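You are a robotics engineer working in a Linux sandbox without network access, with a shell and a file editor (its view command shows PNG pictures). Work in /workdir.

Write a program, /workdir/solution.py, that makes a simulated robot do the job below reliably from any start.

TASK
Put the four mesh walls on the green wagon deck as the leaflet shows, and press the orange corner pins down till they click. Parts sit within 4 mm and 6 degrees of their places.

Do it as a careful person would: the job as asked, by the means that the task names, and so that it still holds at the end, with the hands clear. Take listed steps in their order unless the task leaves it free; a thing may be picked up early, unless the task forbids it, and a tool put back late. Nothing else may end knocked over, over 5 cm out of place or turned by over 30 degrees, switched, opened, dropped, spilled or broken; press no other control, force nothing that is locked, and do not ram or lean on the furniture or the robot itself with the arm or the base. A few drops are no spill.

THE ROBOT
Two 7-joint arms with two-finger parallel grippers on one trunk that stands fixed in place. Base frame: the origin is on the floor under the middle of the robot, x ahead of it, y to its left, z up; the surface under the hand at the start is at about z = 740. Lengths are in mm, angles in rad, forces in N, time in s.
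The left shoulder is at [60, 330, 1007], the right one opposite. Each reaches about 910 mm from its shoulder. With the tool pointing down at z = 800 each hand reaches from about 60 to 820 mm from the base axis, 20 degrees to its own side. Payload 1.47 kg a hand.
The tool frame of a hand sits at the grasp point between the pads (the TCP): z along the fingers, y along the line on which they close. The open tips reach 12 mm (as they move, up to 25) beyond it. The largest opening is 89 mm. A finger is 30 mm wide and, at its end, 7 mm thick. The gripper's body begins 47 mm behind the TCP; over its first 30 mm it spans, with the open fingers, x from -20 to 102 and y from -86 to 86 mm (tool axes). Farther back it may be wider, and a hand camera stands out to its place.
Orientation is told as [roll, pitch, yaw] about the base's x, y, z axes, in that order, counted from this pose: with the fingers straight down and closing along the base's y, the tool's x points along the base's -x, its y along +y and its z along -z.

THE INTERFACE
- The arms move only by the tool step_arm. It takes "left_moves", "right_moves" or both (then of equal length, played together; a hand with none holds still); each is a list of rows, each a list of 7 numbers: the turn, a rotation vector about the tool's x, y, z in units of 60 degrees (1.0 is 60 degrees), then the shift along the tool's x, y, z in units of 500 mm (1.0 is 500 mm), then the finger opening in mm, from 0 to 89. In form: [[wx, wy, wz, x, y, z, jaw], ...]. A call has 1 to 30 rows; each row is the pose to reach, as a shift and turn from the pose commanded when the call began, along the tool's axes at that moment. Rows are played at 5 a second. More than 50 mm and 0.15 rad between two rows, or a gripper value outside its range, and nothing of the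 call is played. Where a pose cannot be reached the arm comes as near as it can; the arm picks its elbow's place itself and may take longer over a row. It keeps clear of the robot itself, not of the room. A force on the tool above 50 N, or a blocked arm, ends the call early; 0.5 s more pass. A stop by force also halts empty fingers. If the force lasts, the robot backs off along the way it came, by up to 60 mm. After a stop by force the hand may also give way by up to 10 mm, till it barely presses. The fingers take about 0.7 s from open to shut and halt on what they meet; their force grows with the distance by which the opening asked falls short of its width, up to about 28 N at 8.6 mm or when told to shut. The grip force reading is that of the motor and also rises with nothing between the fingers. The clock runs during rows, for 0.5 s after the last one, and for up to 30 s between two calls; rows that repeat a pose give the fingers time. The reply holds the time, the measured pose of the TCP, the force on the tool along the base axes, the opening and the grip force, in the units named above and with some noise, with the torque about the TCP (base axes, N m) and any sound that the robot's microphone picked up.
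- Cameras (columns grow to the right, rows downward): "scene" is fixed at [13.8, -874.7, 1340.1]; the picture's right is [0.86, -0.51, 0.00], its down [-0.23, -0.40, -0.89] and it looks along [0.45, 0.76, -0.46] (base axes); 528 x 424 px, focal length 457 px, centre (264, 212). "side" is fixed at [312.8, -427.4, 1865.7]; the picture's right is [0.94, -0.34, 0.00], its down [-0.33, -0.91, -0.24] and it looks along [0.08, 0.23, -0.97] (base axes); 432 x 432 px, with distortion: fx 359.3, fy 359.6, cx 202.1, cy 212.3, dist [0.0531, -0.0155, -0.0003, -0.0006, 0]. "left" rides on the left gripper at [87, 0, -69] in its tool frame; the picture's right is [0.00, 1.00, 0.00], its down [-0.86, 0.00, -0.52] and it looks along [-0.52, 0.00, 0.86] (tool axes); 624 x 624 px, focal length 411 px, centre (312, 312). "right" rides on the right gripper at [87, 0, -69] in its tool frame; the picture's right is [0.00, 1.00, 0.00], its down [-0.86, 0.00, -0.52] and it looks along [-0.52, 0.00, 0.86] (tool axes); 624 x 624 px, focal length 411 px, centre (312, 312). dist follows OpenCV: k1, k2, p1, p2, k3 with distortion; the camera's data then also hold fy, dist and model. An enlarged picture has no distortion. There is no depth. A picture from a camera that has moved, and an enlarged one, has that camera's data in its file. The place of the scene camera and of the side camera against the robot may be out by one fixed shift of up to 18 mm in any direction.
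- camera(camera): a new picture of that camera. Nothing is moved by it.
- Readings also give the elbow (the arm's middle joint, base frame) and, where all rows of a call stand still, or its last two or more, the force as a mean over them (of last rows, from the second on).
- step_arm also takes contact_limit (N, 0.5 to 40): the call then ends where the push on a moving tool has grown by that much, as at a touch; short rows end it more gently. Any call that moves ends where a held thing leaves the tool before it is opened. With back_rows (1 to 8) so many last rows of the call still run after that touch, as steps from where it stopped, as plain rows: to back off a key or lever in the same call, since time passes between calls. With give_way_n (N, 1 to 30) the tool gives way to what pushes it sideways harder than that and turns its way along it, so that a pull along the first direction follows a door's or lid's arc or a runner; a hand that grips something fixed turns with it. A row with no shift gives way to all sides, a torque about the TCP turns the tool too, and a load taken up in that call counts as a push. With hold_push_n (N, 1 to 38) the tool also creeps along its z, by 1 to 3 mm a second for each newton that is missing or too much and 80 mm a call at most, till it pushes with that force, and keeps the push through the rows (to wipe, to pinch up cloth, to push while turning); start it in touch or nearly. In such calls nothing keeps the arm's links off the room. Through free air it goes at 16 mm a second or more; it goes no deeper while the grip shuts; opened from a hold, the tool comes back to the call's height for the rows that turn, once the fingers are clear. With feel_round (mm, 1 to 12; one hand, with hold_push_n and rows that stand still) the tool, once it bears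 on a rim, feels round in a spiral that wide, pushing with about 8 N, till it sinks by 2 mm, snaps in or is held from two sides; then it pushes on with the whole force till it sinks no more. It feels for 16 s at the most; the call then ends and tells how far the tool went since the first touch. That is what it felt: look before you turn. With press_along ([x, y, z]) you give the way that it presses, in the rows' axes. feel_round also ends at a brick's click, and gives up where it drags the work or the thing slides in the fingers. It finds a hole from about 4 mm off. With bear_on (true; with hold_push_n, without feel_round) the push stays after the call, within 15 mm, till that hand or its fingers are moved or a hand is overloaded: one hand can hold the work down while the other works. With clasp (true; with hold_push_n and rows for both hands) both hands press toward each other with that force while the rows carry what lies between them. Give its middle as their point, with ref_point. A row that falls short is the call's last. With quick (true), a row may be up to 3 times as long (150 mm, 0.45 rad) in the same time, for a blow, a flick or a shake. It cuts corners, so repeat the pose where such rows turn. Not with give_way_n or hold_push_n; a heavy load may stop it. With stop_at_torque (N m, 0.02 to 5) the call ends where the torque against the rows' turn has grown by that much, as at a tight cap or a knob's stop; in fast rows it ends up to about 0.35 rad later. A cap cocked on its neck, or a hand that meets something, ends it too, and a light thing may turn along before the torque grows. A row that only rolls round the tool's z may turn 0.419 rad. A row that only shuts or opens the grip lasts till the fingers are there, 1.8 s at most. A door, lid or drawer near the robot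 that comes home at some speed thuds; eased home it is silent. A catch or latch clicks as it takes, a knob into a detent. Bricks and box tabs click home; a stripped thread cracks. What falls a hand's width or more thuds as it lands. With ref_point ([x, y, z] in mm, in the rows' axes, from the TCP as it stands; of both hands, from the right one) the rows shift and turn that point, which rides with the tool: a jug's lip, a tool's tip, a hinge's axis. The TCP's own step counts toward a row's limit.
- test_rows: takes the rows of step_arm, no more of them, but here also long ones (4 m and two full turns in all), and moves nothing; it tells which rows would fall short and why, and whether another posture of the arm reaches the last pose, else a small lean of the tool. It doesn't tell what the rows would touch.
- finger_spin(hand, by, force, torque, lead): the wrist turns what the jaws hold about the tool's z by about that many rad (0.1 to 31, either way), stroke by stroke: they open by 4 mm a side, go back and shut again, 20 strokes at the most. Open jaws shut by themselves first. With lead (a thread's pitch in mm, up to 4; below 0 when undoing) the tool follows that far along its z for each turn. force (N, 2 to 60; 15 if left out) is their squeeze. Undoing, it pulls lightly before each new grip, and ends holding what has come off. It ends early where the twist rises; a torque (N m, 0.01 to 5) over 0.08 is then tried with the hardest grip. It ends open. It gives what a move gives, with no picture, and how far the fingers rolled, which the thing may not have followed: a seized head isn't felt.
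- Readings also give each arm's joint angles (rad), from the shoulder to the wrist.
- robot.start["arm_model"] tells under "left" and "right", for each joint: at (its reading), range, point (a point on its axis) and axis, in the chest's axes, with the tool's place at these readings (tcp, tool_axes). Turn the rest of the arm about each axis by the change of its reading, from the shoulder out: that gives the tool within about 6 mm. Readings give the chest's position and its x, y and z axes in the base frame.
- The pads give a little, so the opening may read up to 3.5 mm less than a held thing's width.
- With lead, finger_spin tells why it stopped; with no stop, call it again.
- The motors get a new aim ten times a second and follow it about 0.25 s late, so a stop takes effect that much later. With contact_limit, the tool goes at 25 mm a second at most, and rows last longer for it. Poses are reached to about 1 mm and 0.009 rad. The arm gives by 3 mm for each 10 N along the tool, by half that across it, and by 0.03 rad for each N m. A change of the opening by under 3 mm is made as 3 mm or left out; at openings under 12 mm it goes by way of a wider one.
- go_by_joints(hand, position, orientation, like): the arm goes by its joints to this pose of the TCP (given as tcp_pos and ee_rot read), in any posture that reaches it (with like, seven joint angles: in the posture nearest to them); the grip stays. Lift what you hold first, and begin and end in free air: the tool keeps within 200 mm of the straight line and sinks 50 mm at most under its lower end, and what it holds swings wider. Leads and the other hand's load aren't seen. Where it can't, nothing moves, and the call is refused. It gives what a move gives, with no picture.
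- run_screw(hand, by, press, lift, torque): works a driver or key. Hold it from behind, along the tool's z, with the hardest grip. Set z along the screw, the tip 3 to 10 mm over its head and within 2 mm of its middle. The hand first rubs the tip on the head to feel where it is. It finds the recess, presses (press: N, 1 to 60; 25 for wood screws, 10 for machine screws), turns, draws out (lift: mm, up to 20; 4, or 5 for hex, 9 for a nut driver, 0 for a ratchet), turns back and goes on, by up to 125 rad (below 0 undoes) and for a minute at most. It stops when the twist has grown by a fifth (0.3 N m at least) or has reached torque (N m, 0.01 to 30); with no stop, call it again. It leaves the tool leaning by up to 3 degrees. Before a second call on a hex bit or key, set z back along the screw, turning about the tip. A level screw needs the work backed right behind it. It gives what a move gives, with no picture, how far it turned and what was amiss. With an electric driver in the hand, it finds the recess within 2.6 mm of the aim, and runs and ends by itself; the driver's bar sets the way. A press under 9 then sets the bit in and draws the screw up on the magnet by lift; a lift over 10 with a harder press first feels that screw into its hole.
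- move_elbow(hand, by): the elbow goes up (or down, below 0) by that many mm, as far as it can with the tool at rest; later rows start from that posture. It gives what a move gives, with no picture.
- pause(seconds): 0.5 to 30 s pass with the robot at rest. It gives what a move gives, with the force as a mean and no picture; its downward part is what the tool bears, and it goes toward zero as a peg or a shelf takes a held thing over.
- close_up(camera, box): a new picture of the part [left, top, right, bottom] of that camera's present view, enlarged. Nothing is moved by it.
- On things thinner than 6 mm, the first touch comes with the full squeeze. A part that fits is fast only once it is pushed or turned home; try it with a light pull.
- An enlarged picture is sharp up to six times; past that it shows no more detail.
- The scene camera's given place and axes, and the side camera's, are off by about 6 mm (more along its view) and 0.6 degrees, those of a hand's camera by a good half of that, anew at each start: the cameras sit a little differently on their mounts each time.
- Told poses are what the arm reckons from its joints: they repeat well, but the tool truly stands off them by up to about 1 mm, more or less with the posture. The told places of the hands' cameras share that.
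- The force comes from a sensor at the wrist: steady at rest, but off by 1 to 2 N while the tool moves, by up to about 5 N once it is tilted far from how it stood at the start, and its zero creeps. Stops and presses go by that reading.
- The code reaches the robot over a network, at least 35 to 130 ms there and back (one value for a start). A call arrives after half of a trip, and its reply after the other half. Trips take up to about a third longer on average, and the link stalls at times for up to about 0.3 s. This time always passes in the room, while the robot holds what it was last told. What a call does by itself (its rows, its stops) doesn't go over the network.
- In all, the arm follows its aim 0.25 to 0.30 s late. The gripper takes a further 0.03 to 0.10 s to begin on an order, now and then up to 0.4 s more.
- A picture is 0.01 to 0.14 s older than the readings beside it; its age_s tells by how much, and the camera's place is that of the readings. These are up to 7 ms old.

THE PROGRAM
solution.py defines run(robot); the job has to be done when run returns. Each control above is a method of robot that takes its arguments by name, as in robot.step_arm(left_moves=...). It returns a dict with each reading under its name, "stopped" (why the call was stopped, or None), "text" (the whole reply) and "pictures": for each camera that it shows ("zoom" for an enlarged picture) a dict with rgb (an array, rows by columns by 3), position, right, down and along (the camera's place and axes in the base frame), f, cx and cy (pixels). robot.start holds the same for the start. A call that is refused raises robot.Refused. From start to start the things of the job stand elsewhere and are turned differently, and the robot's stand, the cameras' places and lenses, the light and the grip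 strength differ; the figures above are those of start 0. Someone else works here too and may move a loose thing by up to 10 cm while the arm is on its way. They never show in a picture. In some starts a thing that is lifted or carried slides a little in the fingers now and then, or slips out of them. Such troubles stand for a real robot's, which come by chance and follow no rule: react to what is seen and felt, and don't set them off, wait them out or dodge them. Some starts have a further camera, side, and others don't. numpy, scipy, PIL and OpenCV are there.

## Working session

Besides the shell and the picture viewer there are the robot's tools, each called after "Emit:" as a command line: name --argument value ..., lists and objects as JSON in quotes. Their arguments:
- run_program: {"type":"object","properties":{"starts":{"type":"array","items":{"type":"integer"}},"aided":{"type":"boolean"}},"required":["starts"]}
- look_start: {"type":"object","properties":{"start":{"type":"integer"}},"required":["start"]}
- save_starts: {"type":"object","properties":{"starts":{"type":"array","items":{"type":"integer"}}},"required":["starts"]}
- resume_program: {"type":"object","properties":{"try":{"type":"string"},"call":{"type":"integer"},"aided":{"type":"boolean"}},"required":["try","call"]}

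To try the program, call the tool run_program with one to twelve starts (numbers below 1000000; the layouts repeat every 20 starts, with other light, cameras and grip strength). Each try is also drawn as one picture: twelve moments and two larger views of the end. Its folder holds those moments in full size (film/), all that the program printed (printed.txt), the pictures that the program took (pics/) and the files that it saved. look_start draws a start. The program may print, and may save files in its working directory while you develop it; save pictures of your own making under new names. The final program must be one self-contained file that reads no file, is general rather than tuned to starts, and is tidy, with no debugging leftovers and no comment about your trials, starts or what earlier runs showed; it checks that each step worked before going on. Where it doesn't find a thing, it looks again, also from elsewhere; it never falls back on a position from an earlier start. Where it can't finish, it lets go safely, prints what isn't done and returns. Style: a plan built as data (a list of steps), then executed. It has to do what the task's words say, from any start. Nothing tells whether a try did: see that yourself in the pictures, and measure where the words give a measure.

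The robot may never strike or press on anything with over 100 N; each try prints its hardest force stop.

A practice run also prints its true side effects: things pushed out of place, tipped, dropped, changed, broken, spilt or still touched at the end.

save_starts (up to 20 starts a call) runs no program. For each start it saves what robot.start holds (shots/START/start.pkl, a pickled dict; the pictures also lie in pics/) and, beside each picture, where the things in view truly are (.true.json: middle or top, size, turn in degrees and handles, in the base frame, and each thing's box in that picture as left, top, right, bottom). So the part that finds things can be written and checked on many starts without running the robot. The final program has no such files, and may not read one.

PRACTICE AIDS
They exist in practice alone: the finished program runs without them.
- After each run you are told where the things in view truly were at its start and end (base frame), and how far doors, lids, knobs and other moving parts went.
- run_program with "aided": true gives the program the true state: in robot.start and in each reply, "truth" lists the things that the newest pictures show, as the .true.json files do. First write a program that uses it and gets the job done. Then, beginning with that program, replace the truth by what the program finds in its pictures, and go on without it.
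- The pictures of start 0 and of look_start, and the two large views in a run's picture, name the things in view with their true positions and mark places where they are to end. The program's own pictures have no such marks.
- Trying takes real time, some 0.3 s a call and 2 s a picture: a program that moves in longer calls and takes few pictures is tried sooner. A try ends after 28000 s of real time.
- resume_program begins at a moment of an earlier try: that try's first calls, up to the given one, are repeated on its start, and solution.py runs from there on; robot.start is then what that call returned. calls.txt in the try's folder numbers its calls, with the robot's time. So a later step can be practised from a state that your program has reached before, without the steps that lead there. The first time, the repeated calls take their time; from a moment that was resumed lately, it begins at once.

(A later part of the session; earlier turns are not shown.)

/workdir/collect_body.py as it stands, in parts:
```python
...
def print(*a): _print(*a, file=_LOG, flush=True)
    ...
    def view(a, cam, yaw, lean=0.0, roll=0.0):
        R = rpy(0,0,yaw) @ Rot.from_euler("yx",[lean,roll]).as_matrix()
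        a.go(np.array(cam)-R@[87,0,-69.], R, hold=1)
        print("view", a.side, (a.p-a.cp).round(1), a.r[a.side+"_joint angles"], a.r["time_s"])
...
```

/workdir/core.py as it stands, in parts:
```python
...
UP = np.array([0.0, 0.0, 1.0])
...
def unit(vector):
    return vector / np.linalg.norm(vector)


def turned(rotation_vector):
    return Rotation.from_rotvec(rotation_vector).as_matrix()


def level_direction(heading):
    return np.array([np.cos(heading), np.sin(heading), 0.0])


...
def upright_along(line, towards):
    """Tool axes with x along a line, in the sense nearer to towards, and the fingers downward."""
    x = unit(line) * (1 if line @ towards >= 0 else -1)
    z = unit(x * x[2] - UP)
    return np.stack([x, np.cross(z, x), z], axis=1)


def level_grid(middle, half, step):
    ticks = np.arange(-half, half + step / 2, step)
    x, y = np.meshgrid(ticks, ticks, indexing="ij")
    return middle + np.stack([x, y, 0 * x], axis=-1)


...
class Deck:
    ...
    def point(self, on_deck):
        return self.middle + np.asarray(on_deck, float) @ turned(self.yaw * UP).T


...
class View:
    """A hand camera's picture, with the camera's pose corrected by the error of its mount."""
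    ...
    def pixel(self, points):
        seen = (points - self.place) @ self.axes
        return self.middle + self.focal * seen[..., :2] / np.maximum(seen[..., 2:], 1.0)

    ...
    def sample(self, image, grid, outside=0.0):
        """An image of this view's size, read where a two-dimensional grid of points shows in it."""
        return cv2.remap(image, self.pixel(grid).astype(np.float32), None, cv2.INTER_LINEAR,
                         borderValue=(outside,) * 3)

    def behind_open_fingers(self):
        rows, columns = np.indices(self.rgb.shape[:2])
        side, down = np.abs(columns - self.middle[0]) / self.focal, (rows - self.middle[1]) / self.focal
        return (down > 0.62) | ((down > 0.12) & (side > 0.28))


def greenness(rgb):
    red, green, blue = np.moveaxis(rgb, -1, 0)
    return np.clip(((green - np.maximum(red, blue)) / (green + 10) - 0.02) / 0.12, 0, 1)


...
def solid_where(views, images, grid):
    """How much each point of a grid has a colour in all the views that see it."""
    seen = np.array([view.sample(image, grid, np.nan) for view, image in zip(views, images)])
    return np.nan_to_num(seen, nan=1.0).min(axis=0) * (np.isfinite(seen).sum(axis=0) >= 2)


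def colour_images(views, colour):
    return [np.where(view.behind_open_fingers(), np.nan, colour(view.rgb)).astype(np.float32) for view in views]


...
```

View /workdir/v/d1.jpg

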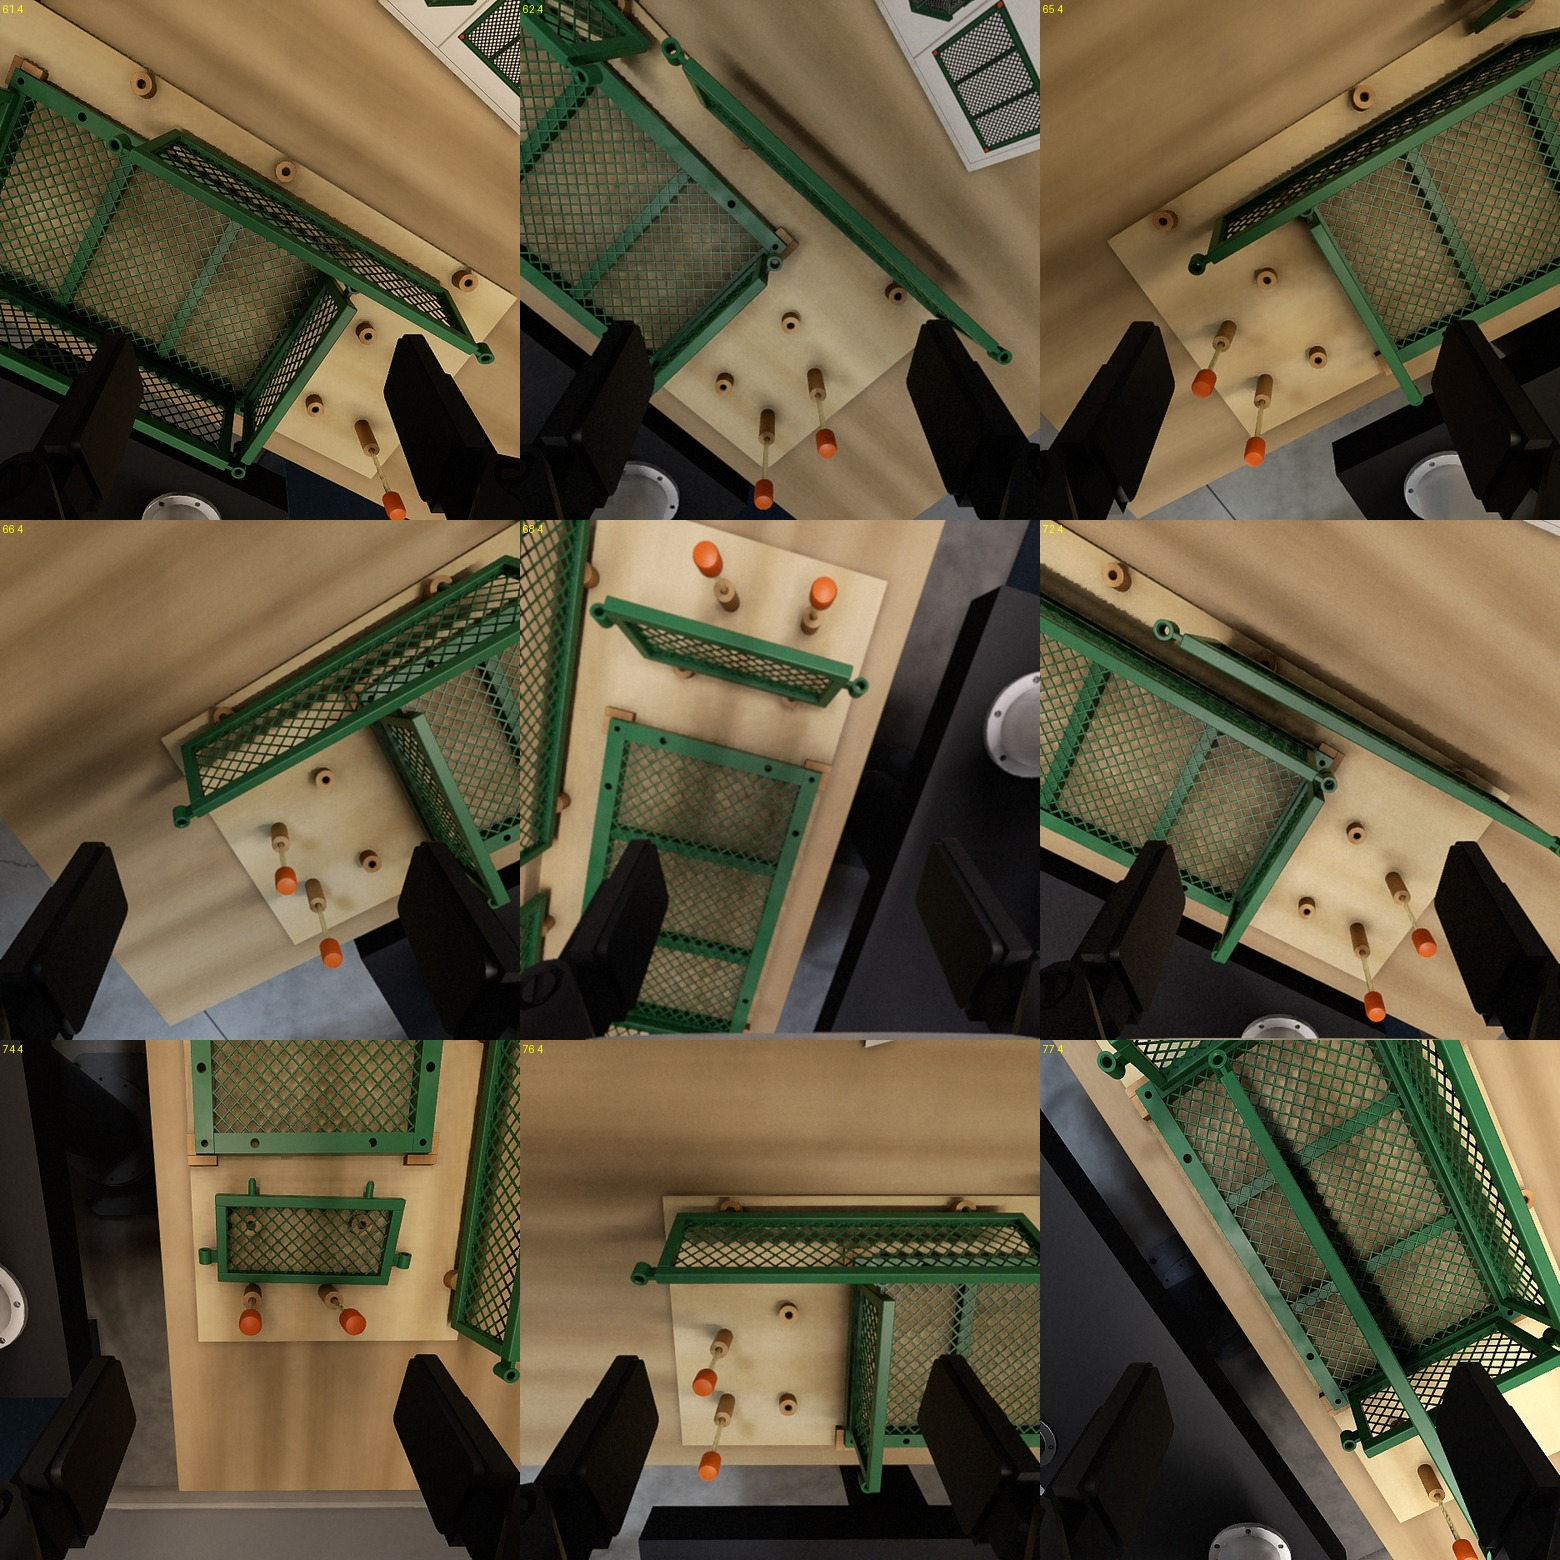

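```bash
cd /workdir && cat > t5.py <<'E'
import pickle, numpy as np, cv2
from core import *
from PIL import Image
np.set_printoptions(suppress=True, precision=2, linewidth=200)
def load(s):
    d=pickle.load(open(f'runs/019_start{s}/drop.pkl','rb'))
    d['views']=[View(p,d['mount']) for _,_,p in d['pics']]
    d['deck']=Deck(*d['deck'])
    return d
if __name__=='__main__':
    d=load(74)
    c=np.array([470,-245,772.]); x=level_direction(np.radians(-2)); t=np.radians(103)
    up=np.cos(t)*UP-np.sin(t)*np.cross(UP,x)
    u,v=np.meshgrid(np.arange(-135,135,0.2),np.arange(70,-70,-0.2))
    g=c+u[...,None]*x+v[...,None]*up
    ims=[d['views'][i].sample(d['views'][i].rgb,g) for i in (4,7)]
    im=np.clip(np.vstack(ims)*1.5,0,255).astype(np.uint8)
    for k in range(0,1350,50): im[:8,k+25]=255
    for k in range(0,1400,50): im[k,:8]=255
    Image.fromarray(im).save('v/a.png')
    for s in (60,61,62,65,66,68,69,72,74,76,77):
        try: d=load(s)
        except Exception as e: print(s,e); continue
        print(s,d['text'],d['deck'].middle,[(t['name'][:5],t['centre'],t['yaw'],t['tilt'],t['foot_top_z']) for t in d['truth'] if t['tilt']])
E
python3 t5.py
```

```text
60 the right short end [422.88 -98.79 772.97] []
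61 the far long side [ 423.44 -101.17  772.43] [('long ', [562.0, -248.0, 808.0], -90.0, 19, [750.0, 866.0])]
62 the near long side [372.95   0.05 772.51] [('long ', [523.0, 220.0, 814.0], -90.0, 32, [760.0, 867.0]), ('long ', [565.0, -219.0, 811.0], -86.0, 6, [751.0, 871.0])]
65 the far long side [424.88 100.67 772.66] [('long ', [557.0, 210.0, 809.0], -90.0, 14, [751.0, 868.0])]
66 the far long side [374.57  98.99 771.63] [('long ', [521.0, 321.0, 814.0], -90.0, 34, [760.0, 869.0])]
68 the right short end [425.61  -0.04 770.62] [('short', [419.0, -300.0, 817.0], 0.0, 16, [759.0, 876.0])]
69 the left short end [372.28 -99.56 771.94] []
72 the near long side [372.4   49.89 771.45] [('long ', [544.0, -174.0, 820.0], -89.0, 6, [749.0, 892.0])]
74 the right short end [472.23  49.92 772.1 ] [('short', [470.0, -245.0, 772.0], -2.0, 103, [750.0, 793.0])]
76 the near long side [473.77 -50.49 772.72] [('long ', [623.0, 170.0, 814.0], -90.0, 32, [760.0, 867.0])]
77 the near long side [424.15  50.27 772.5 ] [('short', [425.0, -154.0, 814.0], 0.0, 4, [755.0, 873.0]), ('long ', [386.0, -6.0, 868.0], -90.0, 18, [747.0, 989.0])]
```

View /workdir/v/a.png

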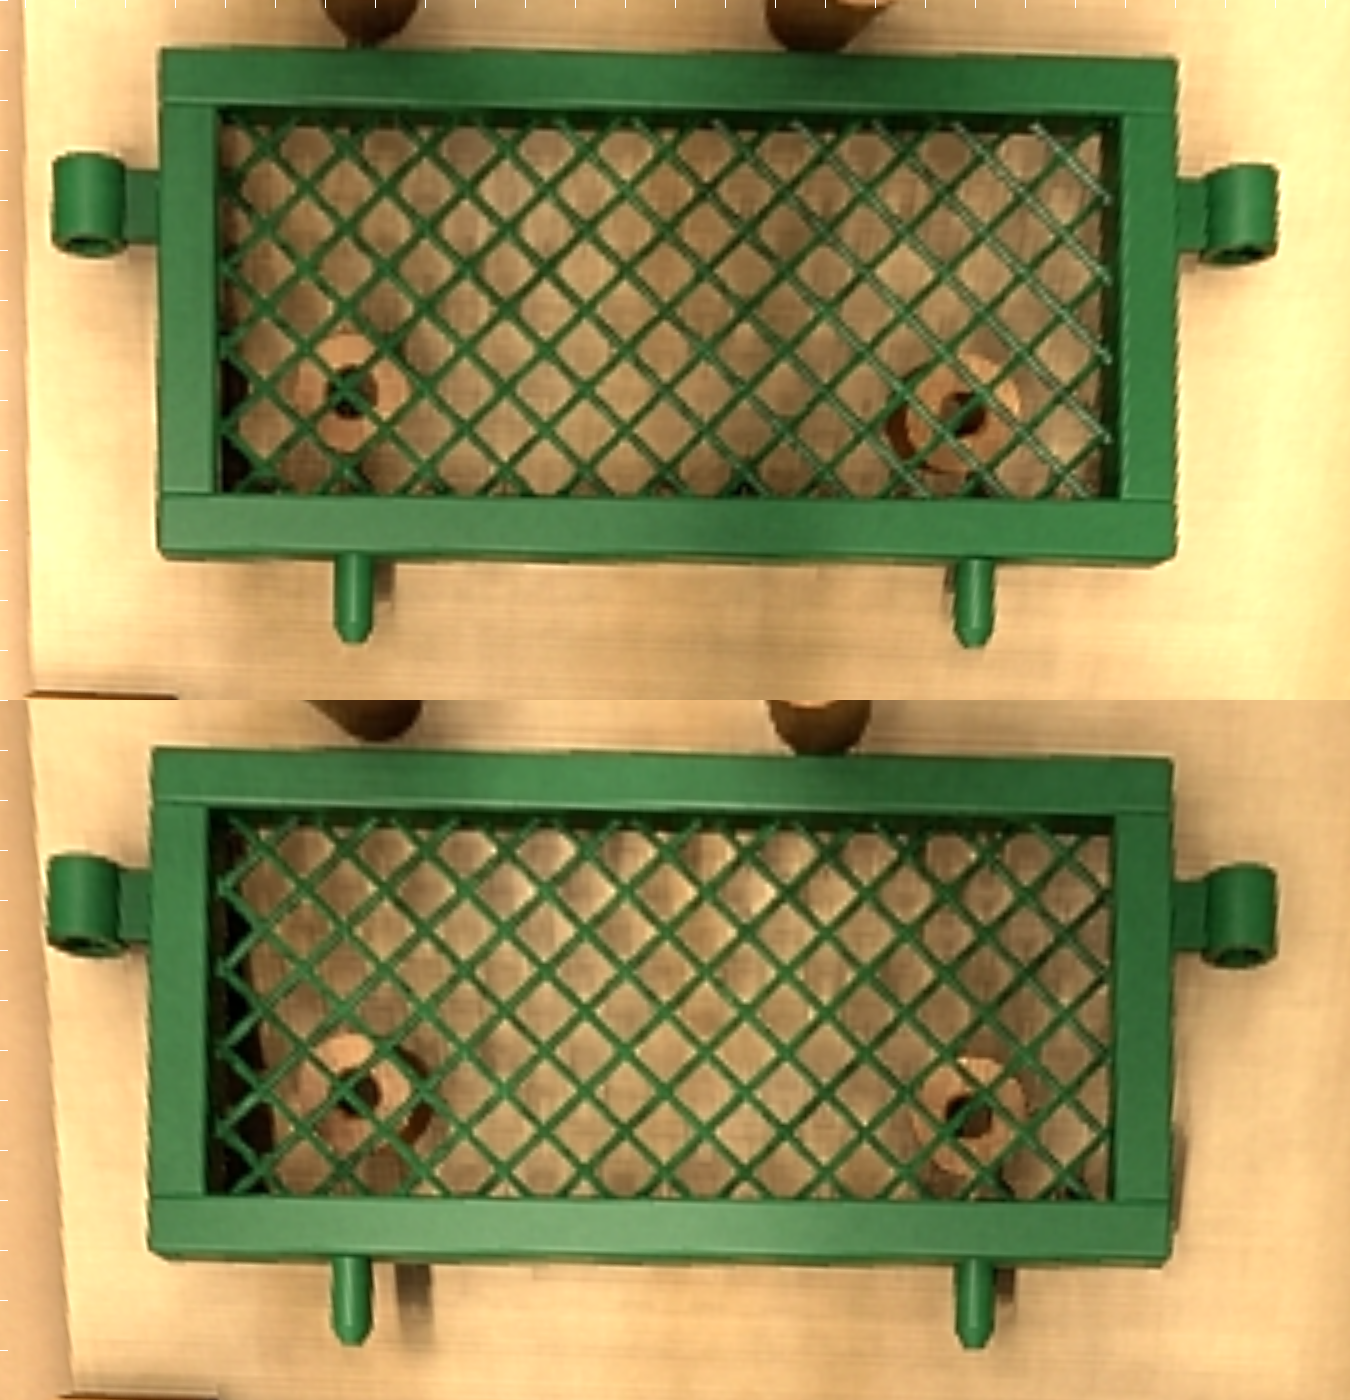

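```bash
cd /workdir && cat > t6.py <<'E'
from t5 import *
import time, sys
from PIL import ImageDraw
DIM={'short end':(200,230,22,125),'long side':(380,400,0,260)}
def rods(kind):
    L,E,D,P=DIM[kind]; h=L/2-6
    R=[((-h,0,6),(h,0,6),6),((-h,0,94),(h,0,94),6)]
    for s in (-1,1):
        R+=[((s*h,0,12),(s*h,0,88),6),((s*E/2,0,D+2),(s*E/2,0,D+16),7.5),((s*P/2,0,102),(s*P/2,0,114),3.5)]
    return R
def skeleton(kind,step=8):
    pts=[];dirs=[];rad=[]
    for a,b,r in rods(kind):
        a,b=np.array(a,float),np.array(b,float); n=max(4,int(np.linalg.norm(b-a)/step))
        pts+=list(np.linspace(a,b,n)); dirs+=[unit(b-a)]*n; rad+=[r]*n
    return np.array(pts),np.array(dirs),np.array(rad)
def pose_from_eyes(kind,eyes):
    ax=upright_along(eyes[1]-eyes[0],np.array([1,1,0.])); return eyes.mean(0)-DIM[kind][2]*ax[:,2],ax
def hull(d,centre,half=330,step=4.0,erode=3):
    views=d['views']; deck=d['deck']
    ims=colour_images(views,lambda rgb: cv2.erode(cv2.GaussianBlur(greenness(rgb),(0,0),0.7),np.ones((erode,erode))))
    grid=np.array([level_grid(np.append(centre[:2],deck.middle[2]+h),half,step) for h in np.arange(-36,230,step)])
    solid=np.array([solid_where(views,ims,l) for l in grid])
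    return grid,solid
if __name__=='__main__':
    out=[]
    for s in (61,62,65,66,68,72,74,76,77):
        d=load(s); t=time.time()
        grid,solid=hull(d,d['where']); print(s,time.time()-t)
        top=np.clip((solid>0.5)*np.arange(len(solid))[:,None,None],0,None).max(0)
        a=cv2.applyColorMap((top*5).clip(0,255).astype(np.uint8),cv2.COLORMAP_TURBO)[...,::-1]
        b=np.clip(solid.sum(1)*20,0,255)[::-1]; c=np.clip(solid.sum(2)*20,0,255)[::-1]
        out.append(np.vstack([a,np.dstack([b]*3),np.dstack([c]*3)]).astype(np.uint8))
    out.append(out[0]*0)
    im=np.vstack([np.hstack(out[:5]),np.hstack(out[5:])])
    Image.fromarray(im).resize((im.shape[1]*2,im.shape[0]*2),Image.NEAREST).save('v/a.png')
E
python3 t6.py
```

```text
61 0.6814498901367188
62 0.6317129135131836
65 0.6394476890563965
66 0.6228344440460205
68 0.6386916637420654
72 0.5978357791900635
74 0.6218545436859131
76 0.6198606491088867
77 0.6719338893890381
```

View /workdir/v/a.png

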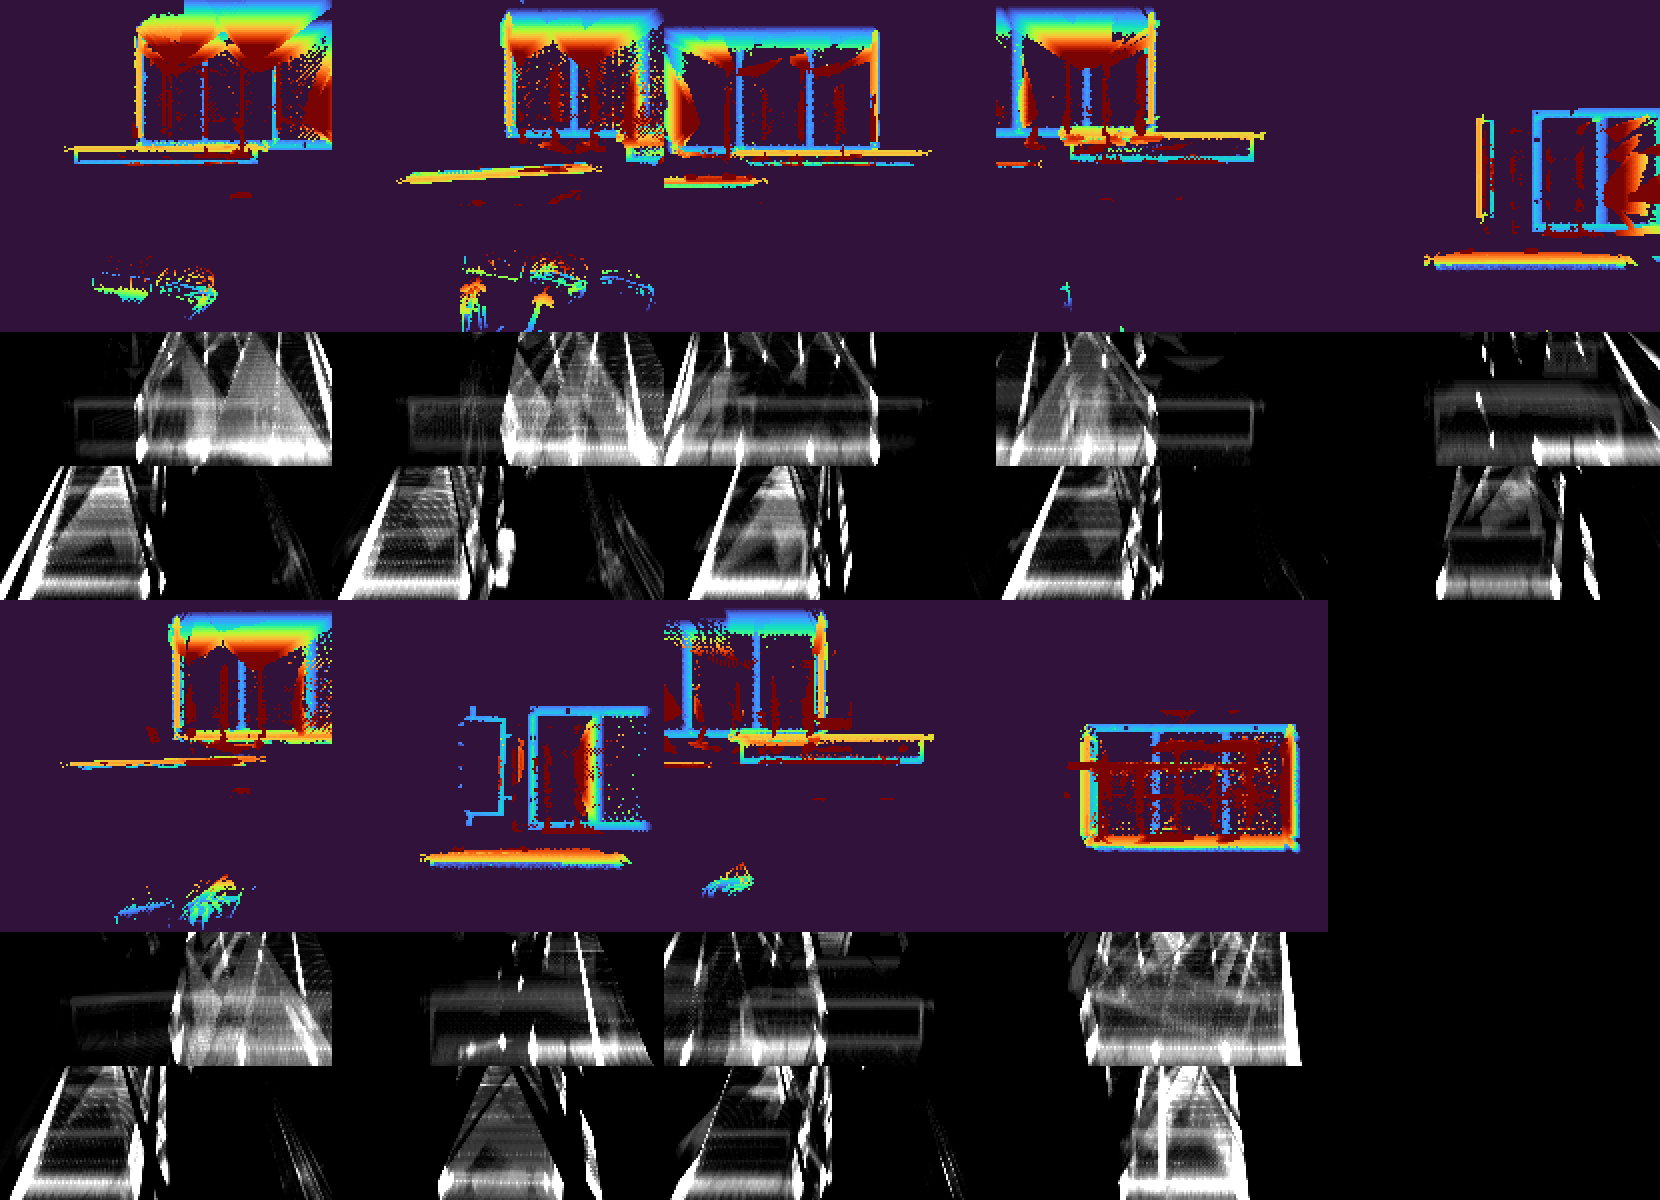

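```bash
cd /workdir
cat > t7.py <<'E'
from t5 import *
import time, sys
from PIL import ImageDraw
DIM={'short end':(200,230,22,125),'long side':(380,400,0,260)}
def rods(kind):
    L,E,D,P=DIM[kind]; h=L/2-6
    R=[((-h,0,6),(h,0,6),6),((-h,0,94),(h,0,94),6)]
    for s in (-1,1):
        R+=[((s*h,0,12),(s*h,0,88),6),((s*E/2,0,D+2),(s*E/2,0,D+16),7.5),((s*P/2,0,102),(s*P/2,0,114),3.5)]
    return R
def skeleton(kind):
    pts=[];dirs=[];rad=[]
    for (a,b,r),n in zip(rods(kind),[20,20]+[8,4,4]*2):
        a,b=np.array(a,float),np.array(b,float)
        pts+=list(np.linspace(a,b,n)); dirs+=[unit(b-a)]*n; rad+=[r]*n
    return np.array(pts),np.array(dirs),np.array(rad)
def pose_from_eyes(kind,eyes):
    ax=upright_along(eyes[1]-eyes[0],np.array([1,1,0.])); return eyes.mean(0)-DIM[kind][2]*ax[:,2],ax
def box(lo,hi): return np.array([[x,y,z] for x in (lo[0],hi[0]) for y in (lo[1],hi[1]) for z in (lo[2],hi[2])],float)
def known_boxes(d):
    deck=d['deck']; B=[]
    for x in (-115,115): B.append(deck.point(box((x-12,-212,-20),(x+12,212,2))))
    for y in (-200,-70,70,200): B.append(deck.point(box((-125,y-12,-20),(125,y+12,2))))
    for i,(k,e) in enumerate(d['walls']):
        if i==d['index']: continue
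        p,ax=pose_from_eyes(k,e); E=DIM[k][1]/2+8
        B.append(p+box((-E,-8,-2),(E,8,102))@ax.T)
    return B
def evidence(view,boxes):
    green=cv2.GaussianBlur(greenness(view.rgb),(0,0),0.7)
    solid=cv2.morphologyEx(green,cv2.MORPH_OPEN,np.ones((5,5)))
    explained=np.zeros(green.shape,np.uint8)
    for b in boxes:
        if ((b-view.place)@view.axes[:,2]).min()>1:
            cv2.fillConvexPoly(explained,cv2.convexHull(view.pixel(b).round().astype(np.int32)),1)
    ev=2*solid-1
    ev=np.where(explained,np.minimum(ev,0),ev)*~view.behind_open_fingers()
    return ev.astype(np.float32)
def volume(d,centre,half=330,step=4.0):
    views=d['views']; deck=d['deck']; boxes=known_boxes(d)
    ims=[evidence(v,boxes) for v in views]
    grid=np.array([level_grid(np.append(centre[:2],deck.middle[2]+h),half,step) for h in np.arange(-36,230,step)])
    flat=grid.reshape(-1,*grid.shape[2:])
    vol=sum(v.sample(im,flat) for v,im in zip(views,ims)).reshape(grid.shape[:3])/len(views)
    return grid,vol,ims
def climb(score,tops,axes,sizes,rng,half):
    best=score(tops,axes)
    for size in sizes:
        n=len(tops); k=size*rng.random((n,1))
        t2=tops+k*rng.normal(size=(n,3)); a2=axes@turned(k*rng.normal(size=(n,3))/[70,half,half])
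        s2=score(t2,a2)
        T,A,S=np.concatenate([tops,t2]),np.concatenate([axes,a2]),np.concatenate([best,s2])
        better=s2>best
        tops[better],axes[better],best[better]=t2[better],a2[better],s2[better]
        order=np.argsort(best); m=max(1,n//25)
        tops[order[:m]],axes[order[:m]],best[order[:m]]=tops[order[-m:]],axes[order[-m:]],best[order[-m:]]
    i=best.argmax(); return tops[i],axes[i],best[i]
def search(kind,grid,vol,rng,step=4.0):
    pts=skeleton(kind)[0]; half=DIM[kind][0]/2
    pos=np.maximum(vol,0)
    soft=pos+2*ndimage.gaussian_filter(pos,1.5)
    def score(tops,axes):
        P=tops[:,None]+pts@axes.transpose(0,2,1)
        c=((P-grid[0,0,0])/step)[...,[2,0,1]]
        return ndimage.map_coordinates(soft,np.moveaxis(c,-1,0),order=1).mean(axis=1)
    w=pos.ravel().astype(float)**3; N=60000
    a,b=grid.reshape(-1,3)[rng.choice(w.size,(2,N),p=w/w.sum())]
    x=b-a+rng.normal(size=(N,3)); x/=np.linalg.norm(x,axis=1,keepdims=True)
    y=np.cross(x,rng.normal(size=(N,3))); y/=np.linalg.norm(y,axis=1,keepdims=True)
    axes=np.stack([x,y,np.cross(x,y)],-1)
    tops=(a+b)/2+x*rng.normal(0,half/2,(N,1))-axes[...,2]*rng.choice([6,94],(N,1))
    keep=np.argsort(score(tops,axes))[-300:]
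    return climb(score,tops[keep],axes[keep],np.geomspace(20,2,150),rng,half)
def edge_score(views,kind):
    pts,dirs,rad=skeleton(kind)
    ims=[np.where(v.behind_open_fingers(),np.nan,cv2.GaussianBlur(greenness(v.rgb),(0,0),0.8)).astype(np.float32) for v in views]
    def score(tops,axes):
        tot=0;cnt=0; At=axes.transpose(0,2,1)
        for v,im in zip(views,ims):
            cam=((v.place-tops)[:,None]@axes)
            side=np.cross(dirs,pts-cam); side/=np.linalg.norm(side,axis=-1,keepdims=True)
            h=rad*np.where(rad==6,np.abs(side).sum(-1),1)
            c=0
            for s in (-1,1):
                for o in (-1,1):
                    c=c-o*v.sample(im,tops[:,None]+(pts+s*side*(h+1.3*o)[...,None])@At,np.nan)
            tot=tot+np.nansum(c,axis=1)/2; cnt=cnt+np.isfinite(c).sum(axis=1)
        return tot/(len(pts)*len(views))
    return score
def describe(top,ax):
    c=top+58.5*ax[:,2]
    return '%s yaw %.1f tilt %.1f pitch %.1f'%(c.round(1),(np.degrees(np.arctan2(ax[1,0],ax[0,0]))+135)%180-135,np.degrees(np.arccos(-ax[2,2])),np.degrees(np.arcsin(ax[2,0])))
if __name__=='__main__':
    out=[]
    for s in (60,61,62,65,66,68,69,72,74,76,77):
        d=load(s); t=time.time(); kind=d['walls'][d['index']][0]
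        grid,vol,ims=volume(d,d['where']); t1=time.time()-t
        print(s,kind,[(t['centre'],t['yaw'],t['tilt']) for t in d['truth'] if t['tilt']])
        for seed in range(2):
            rng=np.random.default_rng(seed); t=time.time()
            top,ax,sc=search(kind,grid,vol,rng); t2=time.time()-t
            print('    ',describe(top,ax),'%.2f'%sc,end=' -> ')
            top,ax,sc=climb(edge_score(d['views'],kind),np.tile(top,(50,1)),np.tile(ax,(50,1,1)),np.geomspace(5,0.3,50),rng,DIM[kind][0]/2)
            print(describe(top,ax),'%.2f'%sc,'t %.1f %.1f %.1f'%(t1,t2,time.time()-t-t2))
        a=cv2.applyColorMap((vol.max(0)*255).clip(0,255).astype(np.uint8),cv2.COLORMAP_TURBO)[...,::-1]
        out.append(a)
    out.append(out[0]*0)
    im=np.vstack([np.hstack(out[:4]),np.hstack(out[4:8]),np.hstack(out[8:])])
    Image.fromarray(im).resize((im.shape[1]*2,im.shape[0]*2),Image.NEAREST).save('v/a.png')
E
python3 t7.py
```

```text
60 short end []
     [ 416.8 -384.5  815.2] yaw 0.0 tilt 1.0 pitch -1.0 1.45 -> [ 418.1 -383.8  813.9] yaw 0.1 tilt 0.2 pitch -0.1 0.35 t 0.7 0.6 0.4
     [ 416.8 -384.5  816.1] yaw 0.0 tilt 0.9 pitch -0.9 1.45 -> [ 417.8 -383.8  813.9] yaw 0.1 tilt 0.7 pitch 0.7 0.35 t 0.7 0.4 0.4
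61 long side [([562.0, -248.0, 808.0], -90.0, 19)]
     [ 559.8 -247.   806.3] yaw -89.8 tilt 16.2 pitch 0.2 1.04 -> [ 560.4 -248.8  808.7] yaw -89.7 tilt 18.2 pitch 0.1 0.23 t 0.7 0.5 0.4
     [ 559.8 -246.9  806.2] yaw -89.8 tilt 16.2 pitch 0.1 1.04 -> [ 560.4 -248.8  808.6] yaw -89.7 tilt 18.3 pitch 0.1 0.23 t 0.7 0.4 0.4
62 long side [([523.0, 220.0, 814.0], -90.0, 32), ([565.0, -219.0, 811.0], -86.0, 6)]
     [ 559.2 -145.1  823.5] yaw -85.9 tilt 174.1 pitch -1.0 1.11 -> [ 561.  -144.8  829.5] yaw -86.4 tilt 173.8 pitch -0.6 0.14 t 0.6 0.6 0.4
     [ 564.1 -212.2  813.9] yaw -86.6 tilt 6.0 pitch -1.0 1.11 -> [ 563.6 -214.7  811.6] yaw -86.5 tilt 6.2 pitch -0.7 0.17 t 0.6 0.4 0.4
65 long side [([557.0, 210.0, 809.0], -90.0, 14)]
     [556.9 206.7 811.4] yaw -90.2 tilt 13.6 pitch -1.0 0.67 -> [557.7 210.7 811. ] yaw -90.3 tilt 14.1 pitch -0.1 0.16 t 0.6 0.5 0.4
     [556.9 206.7 811.3] yaw -90.2 tilt 13.5 pitch -1.0 0.67 -> [557.4 210.7 810.8] yaw -90.4 tilt 13.7 pitch -0.1 0.16 t 0.6 0.4 0.4
66 long side [([521.0, 321.0, 814.0], -90.0, 34)]
     [520.1 318.8 813.9] yaw -90.4 tilt 31.1 pitch -0.5 1.15 -> [521.2 320.  813.3] yaw -90.4 tilt 32.9 pitch -0.7 0.22 t 0.7 0.6 0.4
     [520.  318.8 814. ] yaw -90.4 tilt 31.2 pitch 0.4 1.15 -> [521.2 320.1 813.2] yaw -90.4 tilt 33.0 pitch 0.5 0.22 t 0.7 0.5 0.4
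68 short end [([419.0, -300.0, 817.0], 0.0, 16)]
     [ 420.  -301.2  817.6] yaw 0.0 tilt 15.8 pitch -0.1 1.37 -> [ 420.4 -300.6  814.7] yaw 0.1 tilt 15.9 pitch -0.7 0.30 t 0.6 0.6 0.5
     [ 419.9 -301.2  818.2] yaw -0.0 tilt 15.8 pitch -0.7 1.37 -> [ 420.5 -300.6  813.9] yaw 0.1 tilt 15.9 pitch -0.4 0.30 t 0.6 0.6 0.4
69 short end []
     [367.  186.4 815.4] yaw -0.0 tilt 0.0 pitch 0.0 1.47 -> [366.7 185.9 816.6] yaw -0.1 tilt 0.4 pitch -0.2 0.33 t 0.5 0.5 0.4
     [370.1 186.4 815.4] yaw 0.0 tilt 0.0 pitch 0.0 1.47 -> [366.8 185.9 816.3] yaw -0.1 tilt 0.5 pitch -0.3 0.33 t 0.5 0.5 0.4
72 long side [([544.0, -174.0, 820.0], -89.0, 6)]
     [ 540.9 -169.2  825.2] yaw -88.3 tilt 5.4 pitch -3.9 0.88 -> [ 541.4 -173.   820.6] yaw -88.5 tilt 5.6 pitch -3.7 0.16 t 0.6 0.5 0.4
     [ 540.9 -169.2  825. ] yaw -88.3 tilt 5.3 pitch 3.8 0.88 -> [ 541.3 -173.2  820.7] yaw -88.4 tilt 5.3 pitch 3.4 0.16 t 0.6 0.6 0.4
74 short end [([470.0, -245.0, 772.0], -2.0, 103)]
     [ 467.8 -245.1  771.6] yaw -1.6 tilt 104.5 pitch -0.6 1.76 -> [ 468.1 -244.6  772.5] yaw -1.6 tilt 104.2 pitch -0.8 0.43 t 0.6 0.4 0.5
     [ 467.8 -245.2  771.8] yaw -1.6 tilt 104.3 pitch -0.7 1.76 -> [ 468.  -244.7  772.1] yaw -1.6 tilt 104.2 pitch -0.6 0.43 t 0.6 0.6 0.4
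76 long side [([623.0, 170.0, 814.0], -90.0, 32)]
     [621.6 168.6 815.7] yaw -90.0 tilt 29.0 pitch 0.0 1.12 -> [622.8 169.4 814.3] yaw -90.0 tilt 31.4 pitch -0.0 0.21 t 0.5 0.4 0.4
     [621.5 168.5 815.2] yaw -90.0 tilt 29.2 pitch -0.1 1.12 -> [622.8 169.3 814.1] yaw -90.0 tilt 31.4 pitch 0.1 0.21 t 0.5 0.5 0.4
77 long side [([425.0, -154.0, 814.0], 0.0, 4), ([386.0, -6.0, 868.0], -90.0, 18)]
     [385.5  -9.  885.1] yaw -90.6 tilt 160.5 pitch 19.5 0.76 -> [385.3  -7.3 887.9] yaw -90.2 tilt 161.5 pitch 18.5 0.12 t 0.6 0.5 0.4
     [385.5 -11.8 886.3] yaw -90.7 tilt 158.8 pitch 21.2 0.77 -> [385.3  -7.3 887.8] yaw -90.2 tilt 161.6 pitch 18.4 0.12 t 0.6 0.6 0.4
```

View /workdir/v/a.png

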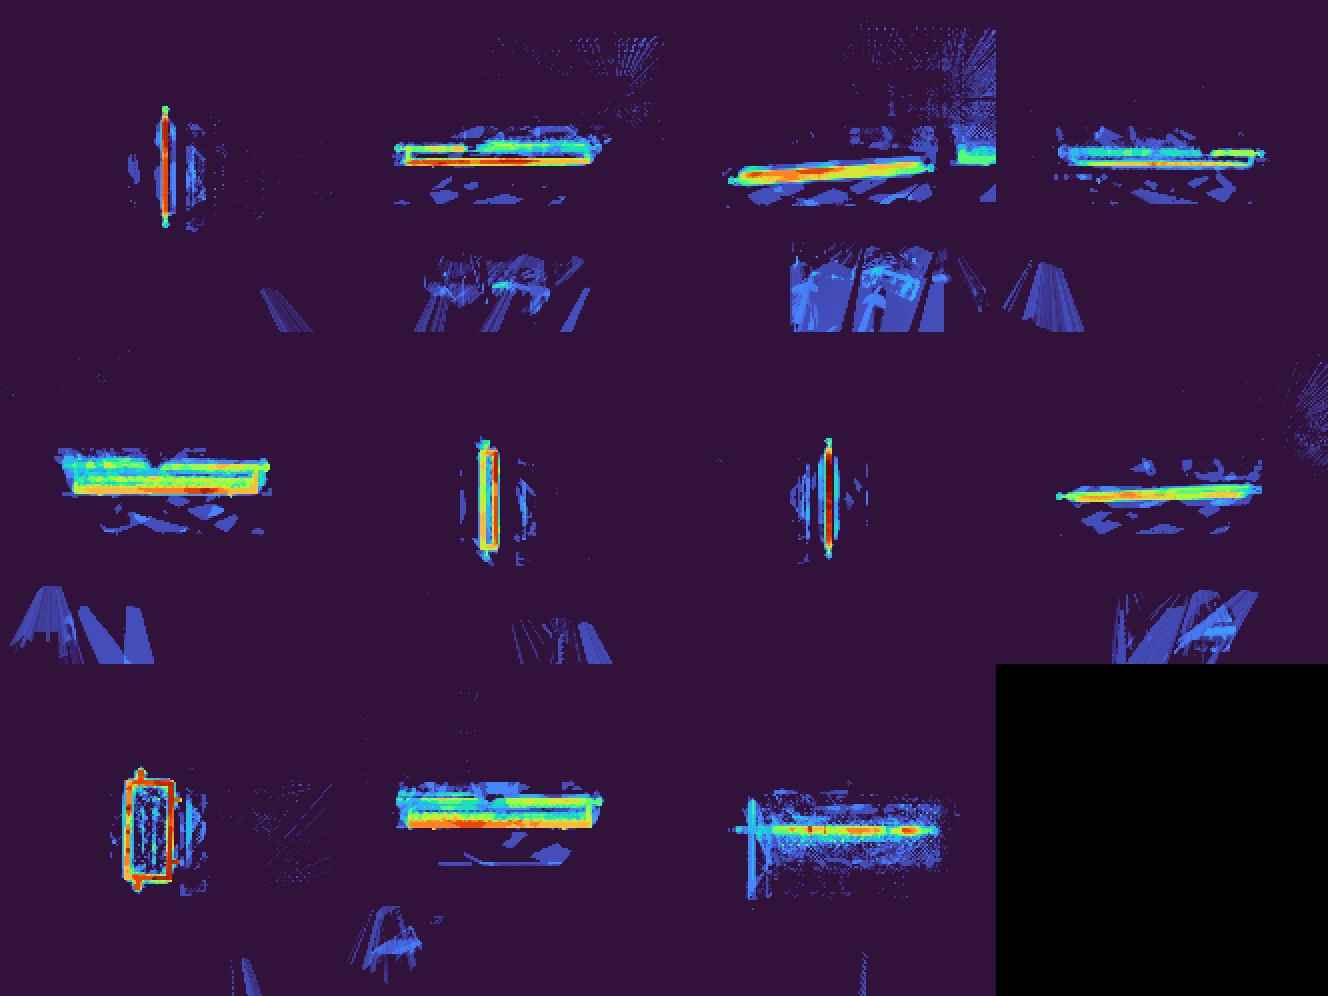

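```bash
cd /workdir && cat > t8.py <<'E'
from t7 import *
def edge_score2(views,kind,mode,gap=1.0):
    pts,dirs,rad=skeleton(kind)
    def prep(v):
        rgb=cv2.GaussianBlur(v.rgb,(0,0),0.7)
        if mode=='ratio':
            im=np.log((rgb[...,1]+12)/(rgb[...,0]+12))
        else: im=np.log(rgb+12)
        m=v.behind_open_fingers()
        return np.where(m if im.ndim==2 else m[...,None],np.nan,im).astype(np.float32)
    ims=[prep(v) for v in views]
    def score(tops,axes):
        tot=0; At=axes.transpose(0,2,1)
        for v,im in zip(views,ims):
            cam=((v.place-tops)[:,None]@axes)
            side=np.cross(dirs,pts-cam); side/=np.linalg.norm(side,axis=-1,keepdims=True)
            h=rad*np.where(rad==6,np.abs(side).sum(-1),1)
            for s in (-1,1):
                i,o=[v.sample(im,tops[:,None]+(pts+s*side*(h+gap*o)[...,None])@At,np.nan) for o in (-1,1)]
                c=i-o
                if mode=='ratio': c=c/(np.abs(c)+0.15)
                elif mode=='red': c=-c[...,0]/(np.abs(c[...,0])+0.4)
                elif mode=='abs': c=np.linalg.norm(c,axis=-1); c=c/(c+0.5)
                elif mode=='both':
                    g=c[...,1]-c[...,0]; c=np.linalg.norm(c,axis=-1); c=0.5*c/(c+0.5)+0.5*g/(np.abs(g)+0.15)
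                tot=tot+np.nansum(c,axis=1)/2
        return tot/(len(pts)*len(views))
    return score
if __name__=='__main__':
  for s in (60,61,62,65,66,68,69,72,74,76,77):
    d=load(s); kind=d['walls'][d['index']][0]
    grid,vol,ims=volume(d,d['where'])
    rng=np.random.default_rng(1); top0,ax0,sc=search(kind,grid,vol,rng)
    if ax0[2,2]>0.7: top0,ax0=top0+100*ax0[:,2],ax0*[1,-1,-1]
    T=min((t for t in d['truth'] if 'mesh' in t['name']),key=lambda t:np.linalg.norm(np.array(t['centre'])-top0-58.5*ax0[:,2]))
    print(s,kind,T['centre'],T['yaw'],T['tilt'],d['deck'].middle)
    for mode in ('ratio','red','abs','both'):
        r=[]
        for top,ax in ((top0,ax0),(top0+100*ax0[:,2],ax0*[1,-1,-1])):
            r.append(climb(edge_score2(d['views'],kind,mode),np.tile(top,(60,1)),np.tile(ax,(60,1,1)),np.geomspace(6,0.3,70),rng,DIM[kind][0]/2))
        print('    ',mode,describe(*r[0][:2]),'%.3f flipped %.3f'%(r[0][2],r[1][2]))
E
python3 t8.py
```

```text
60 short end [419.0, -385.0, 811.0] 0.0 0 [422.88 -98.79 772.97]
     ratio [ 417.7 -383.8  813. ] yaw 0.1 tilt 0.4 pitch 0.4 0.314 flipped 0.294
     red [ 418.  -383.3  813.3] yaw 0.1 tilt 0.5 pitch -0.2 0.255 flipped 0.229
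     abs [ 417.9 -384.2  812.4] yaw -0.0 tilt 0.1 pitch -0.0 0.348 flipped 0.324
     both [ 417.7 -384.1  812.8] yaw 0.1 tilt 0.5 pitch 0.4 0.330 flipped 0.309
61 long side [562.0, -248.0, 808.0] -90.0 19 [ 423.44 -101.17  772.43]
     ratio [ 561.  -249.3  808.3] yaw -89.7 tilt 19.3 pitch 0.0 0.244 flipped 0.201
     red [ 561.1 -249.   808.1] yaw -89.7 tilt 19.5 pitch 0.0 0.153 flipped 0.130
     abs [ 558.7 -243.6  809. ] yaw -89.4 tilt 15.4 pitch -1.0 0.278 flipped 0.271
     both [ 560.8 -248.8  807.7] yaw -89.7 tilt 19.1 pitch 0.2 0.251 flipped 0.220
62 long side [565.0, -219.0, 811.0] -86.0 6 [372.95   0.05 772.51]
     ratio [ 563.1 -215.6  812. ] yaw -86.5 tilt 5.3 pitch -0.1 0.165 flipped 0.153
     red [ 563.9 -216.2  809.7] yaw -86.8 tilt 5.7 pitch 0.9 0.121 flipped 0.103
     abs [ 563.5 -213.3  810.5] yaw -86.6 tilt 6.4 pitch -0.6 0.238 flipped 0.219
     both [ 564.  -219.   812.1] yaw -86.4 tilt 6.0 pitch -0.6 0.201 flipped 0.173
65 long side [557.0, 210.0, 809.0] -90.0 14 [424.88 100.67 772.66]
     ratio [557.9 210.4 810.6] yaw -90.2 tilt 13.9 pitch -0.2 0.188 flipped 0.152
     red [557.5 214.8 798.9] yaw -89.3 tilt 15.2 pitch -2.0 0.131 flipped 0.120
     abs [557.7 206.6 810.4] yaw -90.2 tilt 13.8 pitch -0.3 0.258 flipped 0.236
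     both [557.7 211.  810.2] yaw -90.3 tilt 13.7 pitch -0.2 0.222 flipped 0.192
66 long side [521.0, 321.0, 814.0] -90.0 34 [374.57  98.99 771.63]
     ratio [521.5 319.9 813.7] yaw -90.4 tilt 33.7 pitch 0.4 0.243 flipped 0.198
     red [521.4 321.6 813.6] yaw -90.4 tilt 33.9 pitch 0.9 0.156 flipped 0.141
     abs [521.2 316.7 812.7] yaw -90.4 tilt 32.4 pitch 0.2 0.248 flipped 0.234
     both [521.6 320.2 813.6] yaw -90.3 tilt 33.3 pitch 0.5 0.242 flipped 0.213
68 short end [419.0, -300.0, 817.0] 0.0 16 [425.61  -0.04 770.62]
     ratio [ 420.7 -299.9  815.4] yaw 0.1 tilt 16.9 pitch -0.6 0.294 flipped 0.256
     red [ 420.2 -299.8  815.6] yaw 0.1 tilt 17.2 pitch -0.2 0.249 flipped 0.212
     abs [ 420.7 -299.6  814.3] yaw 0.0 tilt 16.3 pitch -0.8 0.330 flipped 0.289
     both [ 420.7 -299.9  815. ] yaw 0.1 tilt 16.8 pitch -0.5 0.309 flipped 0.270
69 short end [369.0, 185.0, 811.0] 0.0 0 [372.28 -99.56 771.94]
     ratio [366.2 185.2 813.1] yaw -0.1 tilt 0.6 pitch -0.3 0.338 flipped 0.307
     red [367.5 185.8 813.1] yaw 0.0 tilt 0.3 pitch 0.0 0.273 flipped 0.249
     abs [367.5 185.1 813. ] yaw -0.0 tilt 0.3 pitch -0.2 0.378 flipped 0.342
     both [366.9 185.3 813.3] yaw -0.0 tilt 0.6 pitch -0.5 0.357 flipped 0.326
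72 long side [544.0, -174.0, 820.0] -89.0 6 [372.4   49.89 771.45]
     ratio [ 541.8 -172.3  820.6] yaw -88.5 tilt 6.6 pitch 4.2 0.178 flipped 0.144
     red [ 541.2 -172.3  820.5] yaw -88.4 tilt 6.5 pitch 4.1 0.123 flipped 0.124
     abs [ 541.4 -167.6  820.6] yaw -88.6 tilt 5.4 pitch 3.7 0.256 flipped 0.230
     both [ 541.7 -172.5  820.5] yaw -88.5 tilt 6.1 pitch 3.9 0.208 flipped 0.182
74 short end [470.0, -245.0, 772.0] -2.0 103 [472.23  49.92 772.1 ]
     ratio [ 468.1 -244.4  773.1] yaw -1.4 tilt 103.6 pitch -0.3 0.441 flipped 0.333
     red [ 468.  -244.7  772.5] yaw -1.6 tilt 104.0 pitch -0.7 0.314 flipped 0.225
     abs [ 467.7 -244.5  772.7] yaw -1.5 tilt 103.4 pitch -0.6 0.449 flipped 0.375
     both [ 468.  -244.5  772.7] yaw -1.5 tilt 103.5 pitch -0.6 0.444 flipped 0.350
76 long side [623.0, 170.0, 814.0] -90.0 32 [473.77 -50.49 772.72]
     ratio [623.2 169.5 815. ] yaw -90.1 tilt 31.9 pitch 0.0 0.225 flipped 0.182
     red [623.  169.6 815.1] yaw -90.0 tilt 32.0 pitch 0.1 0.154 flipped 0.129
     abs [623.3 169.5 814.6] yaw -90.0 tilt 31.3 pitch 0.1 0.243 flipped 0.232
     both [623.4 169.5 814.6] yaw -90.1 tilt 31.8 pitch 0.0 0.232 flipped 0.204
77 long side [386.0, -6.0, 868.0] -90.0 18 [424.15  50.27 772.5 ]
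     ratio [385.  -10.3 872. ] yaw -90.1 tilt 18.5 pitch 18.5 0.176 flipped 0.159
     red [385.4 -11.3 870.7] yaw -90.3 tilt 19.0 pitch 18.8 0.083 flipped 0.095
     abs [385.3  -9.5 870.5] yaw -90.2 tilt 18.6 pitch 18.6 0.234 flipped 0.221
     both [385.2  -6.9 870.1] yaw -90.2 tilt 18.9 pitch 18.9 0.202 flipped 0.189
```

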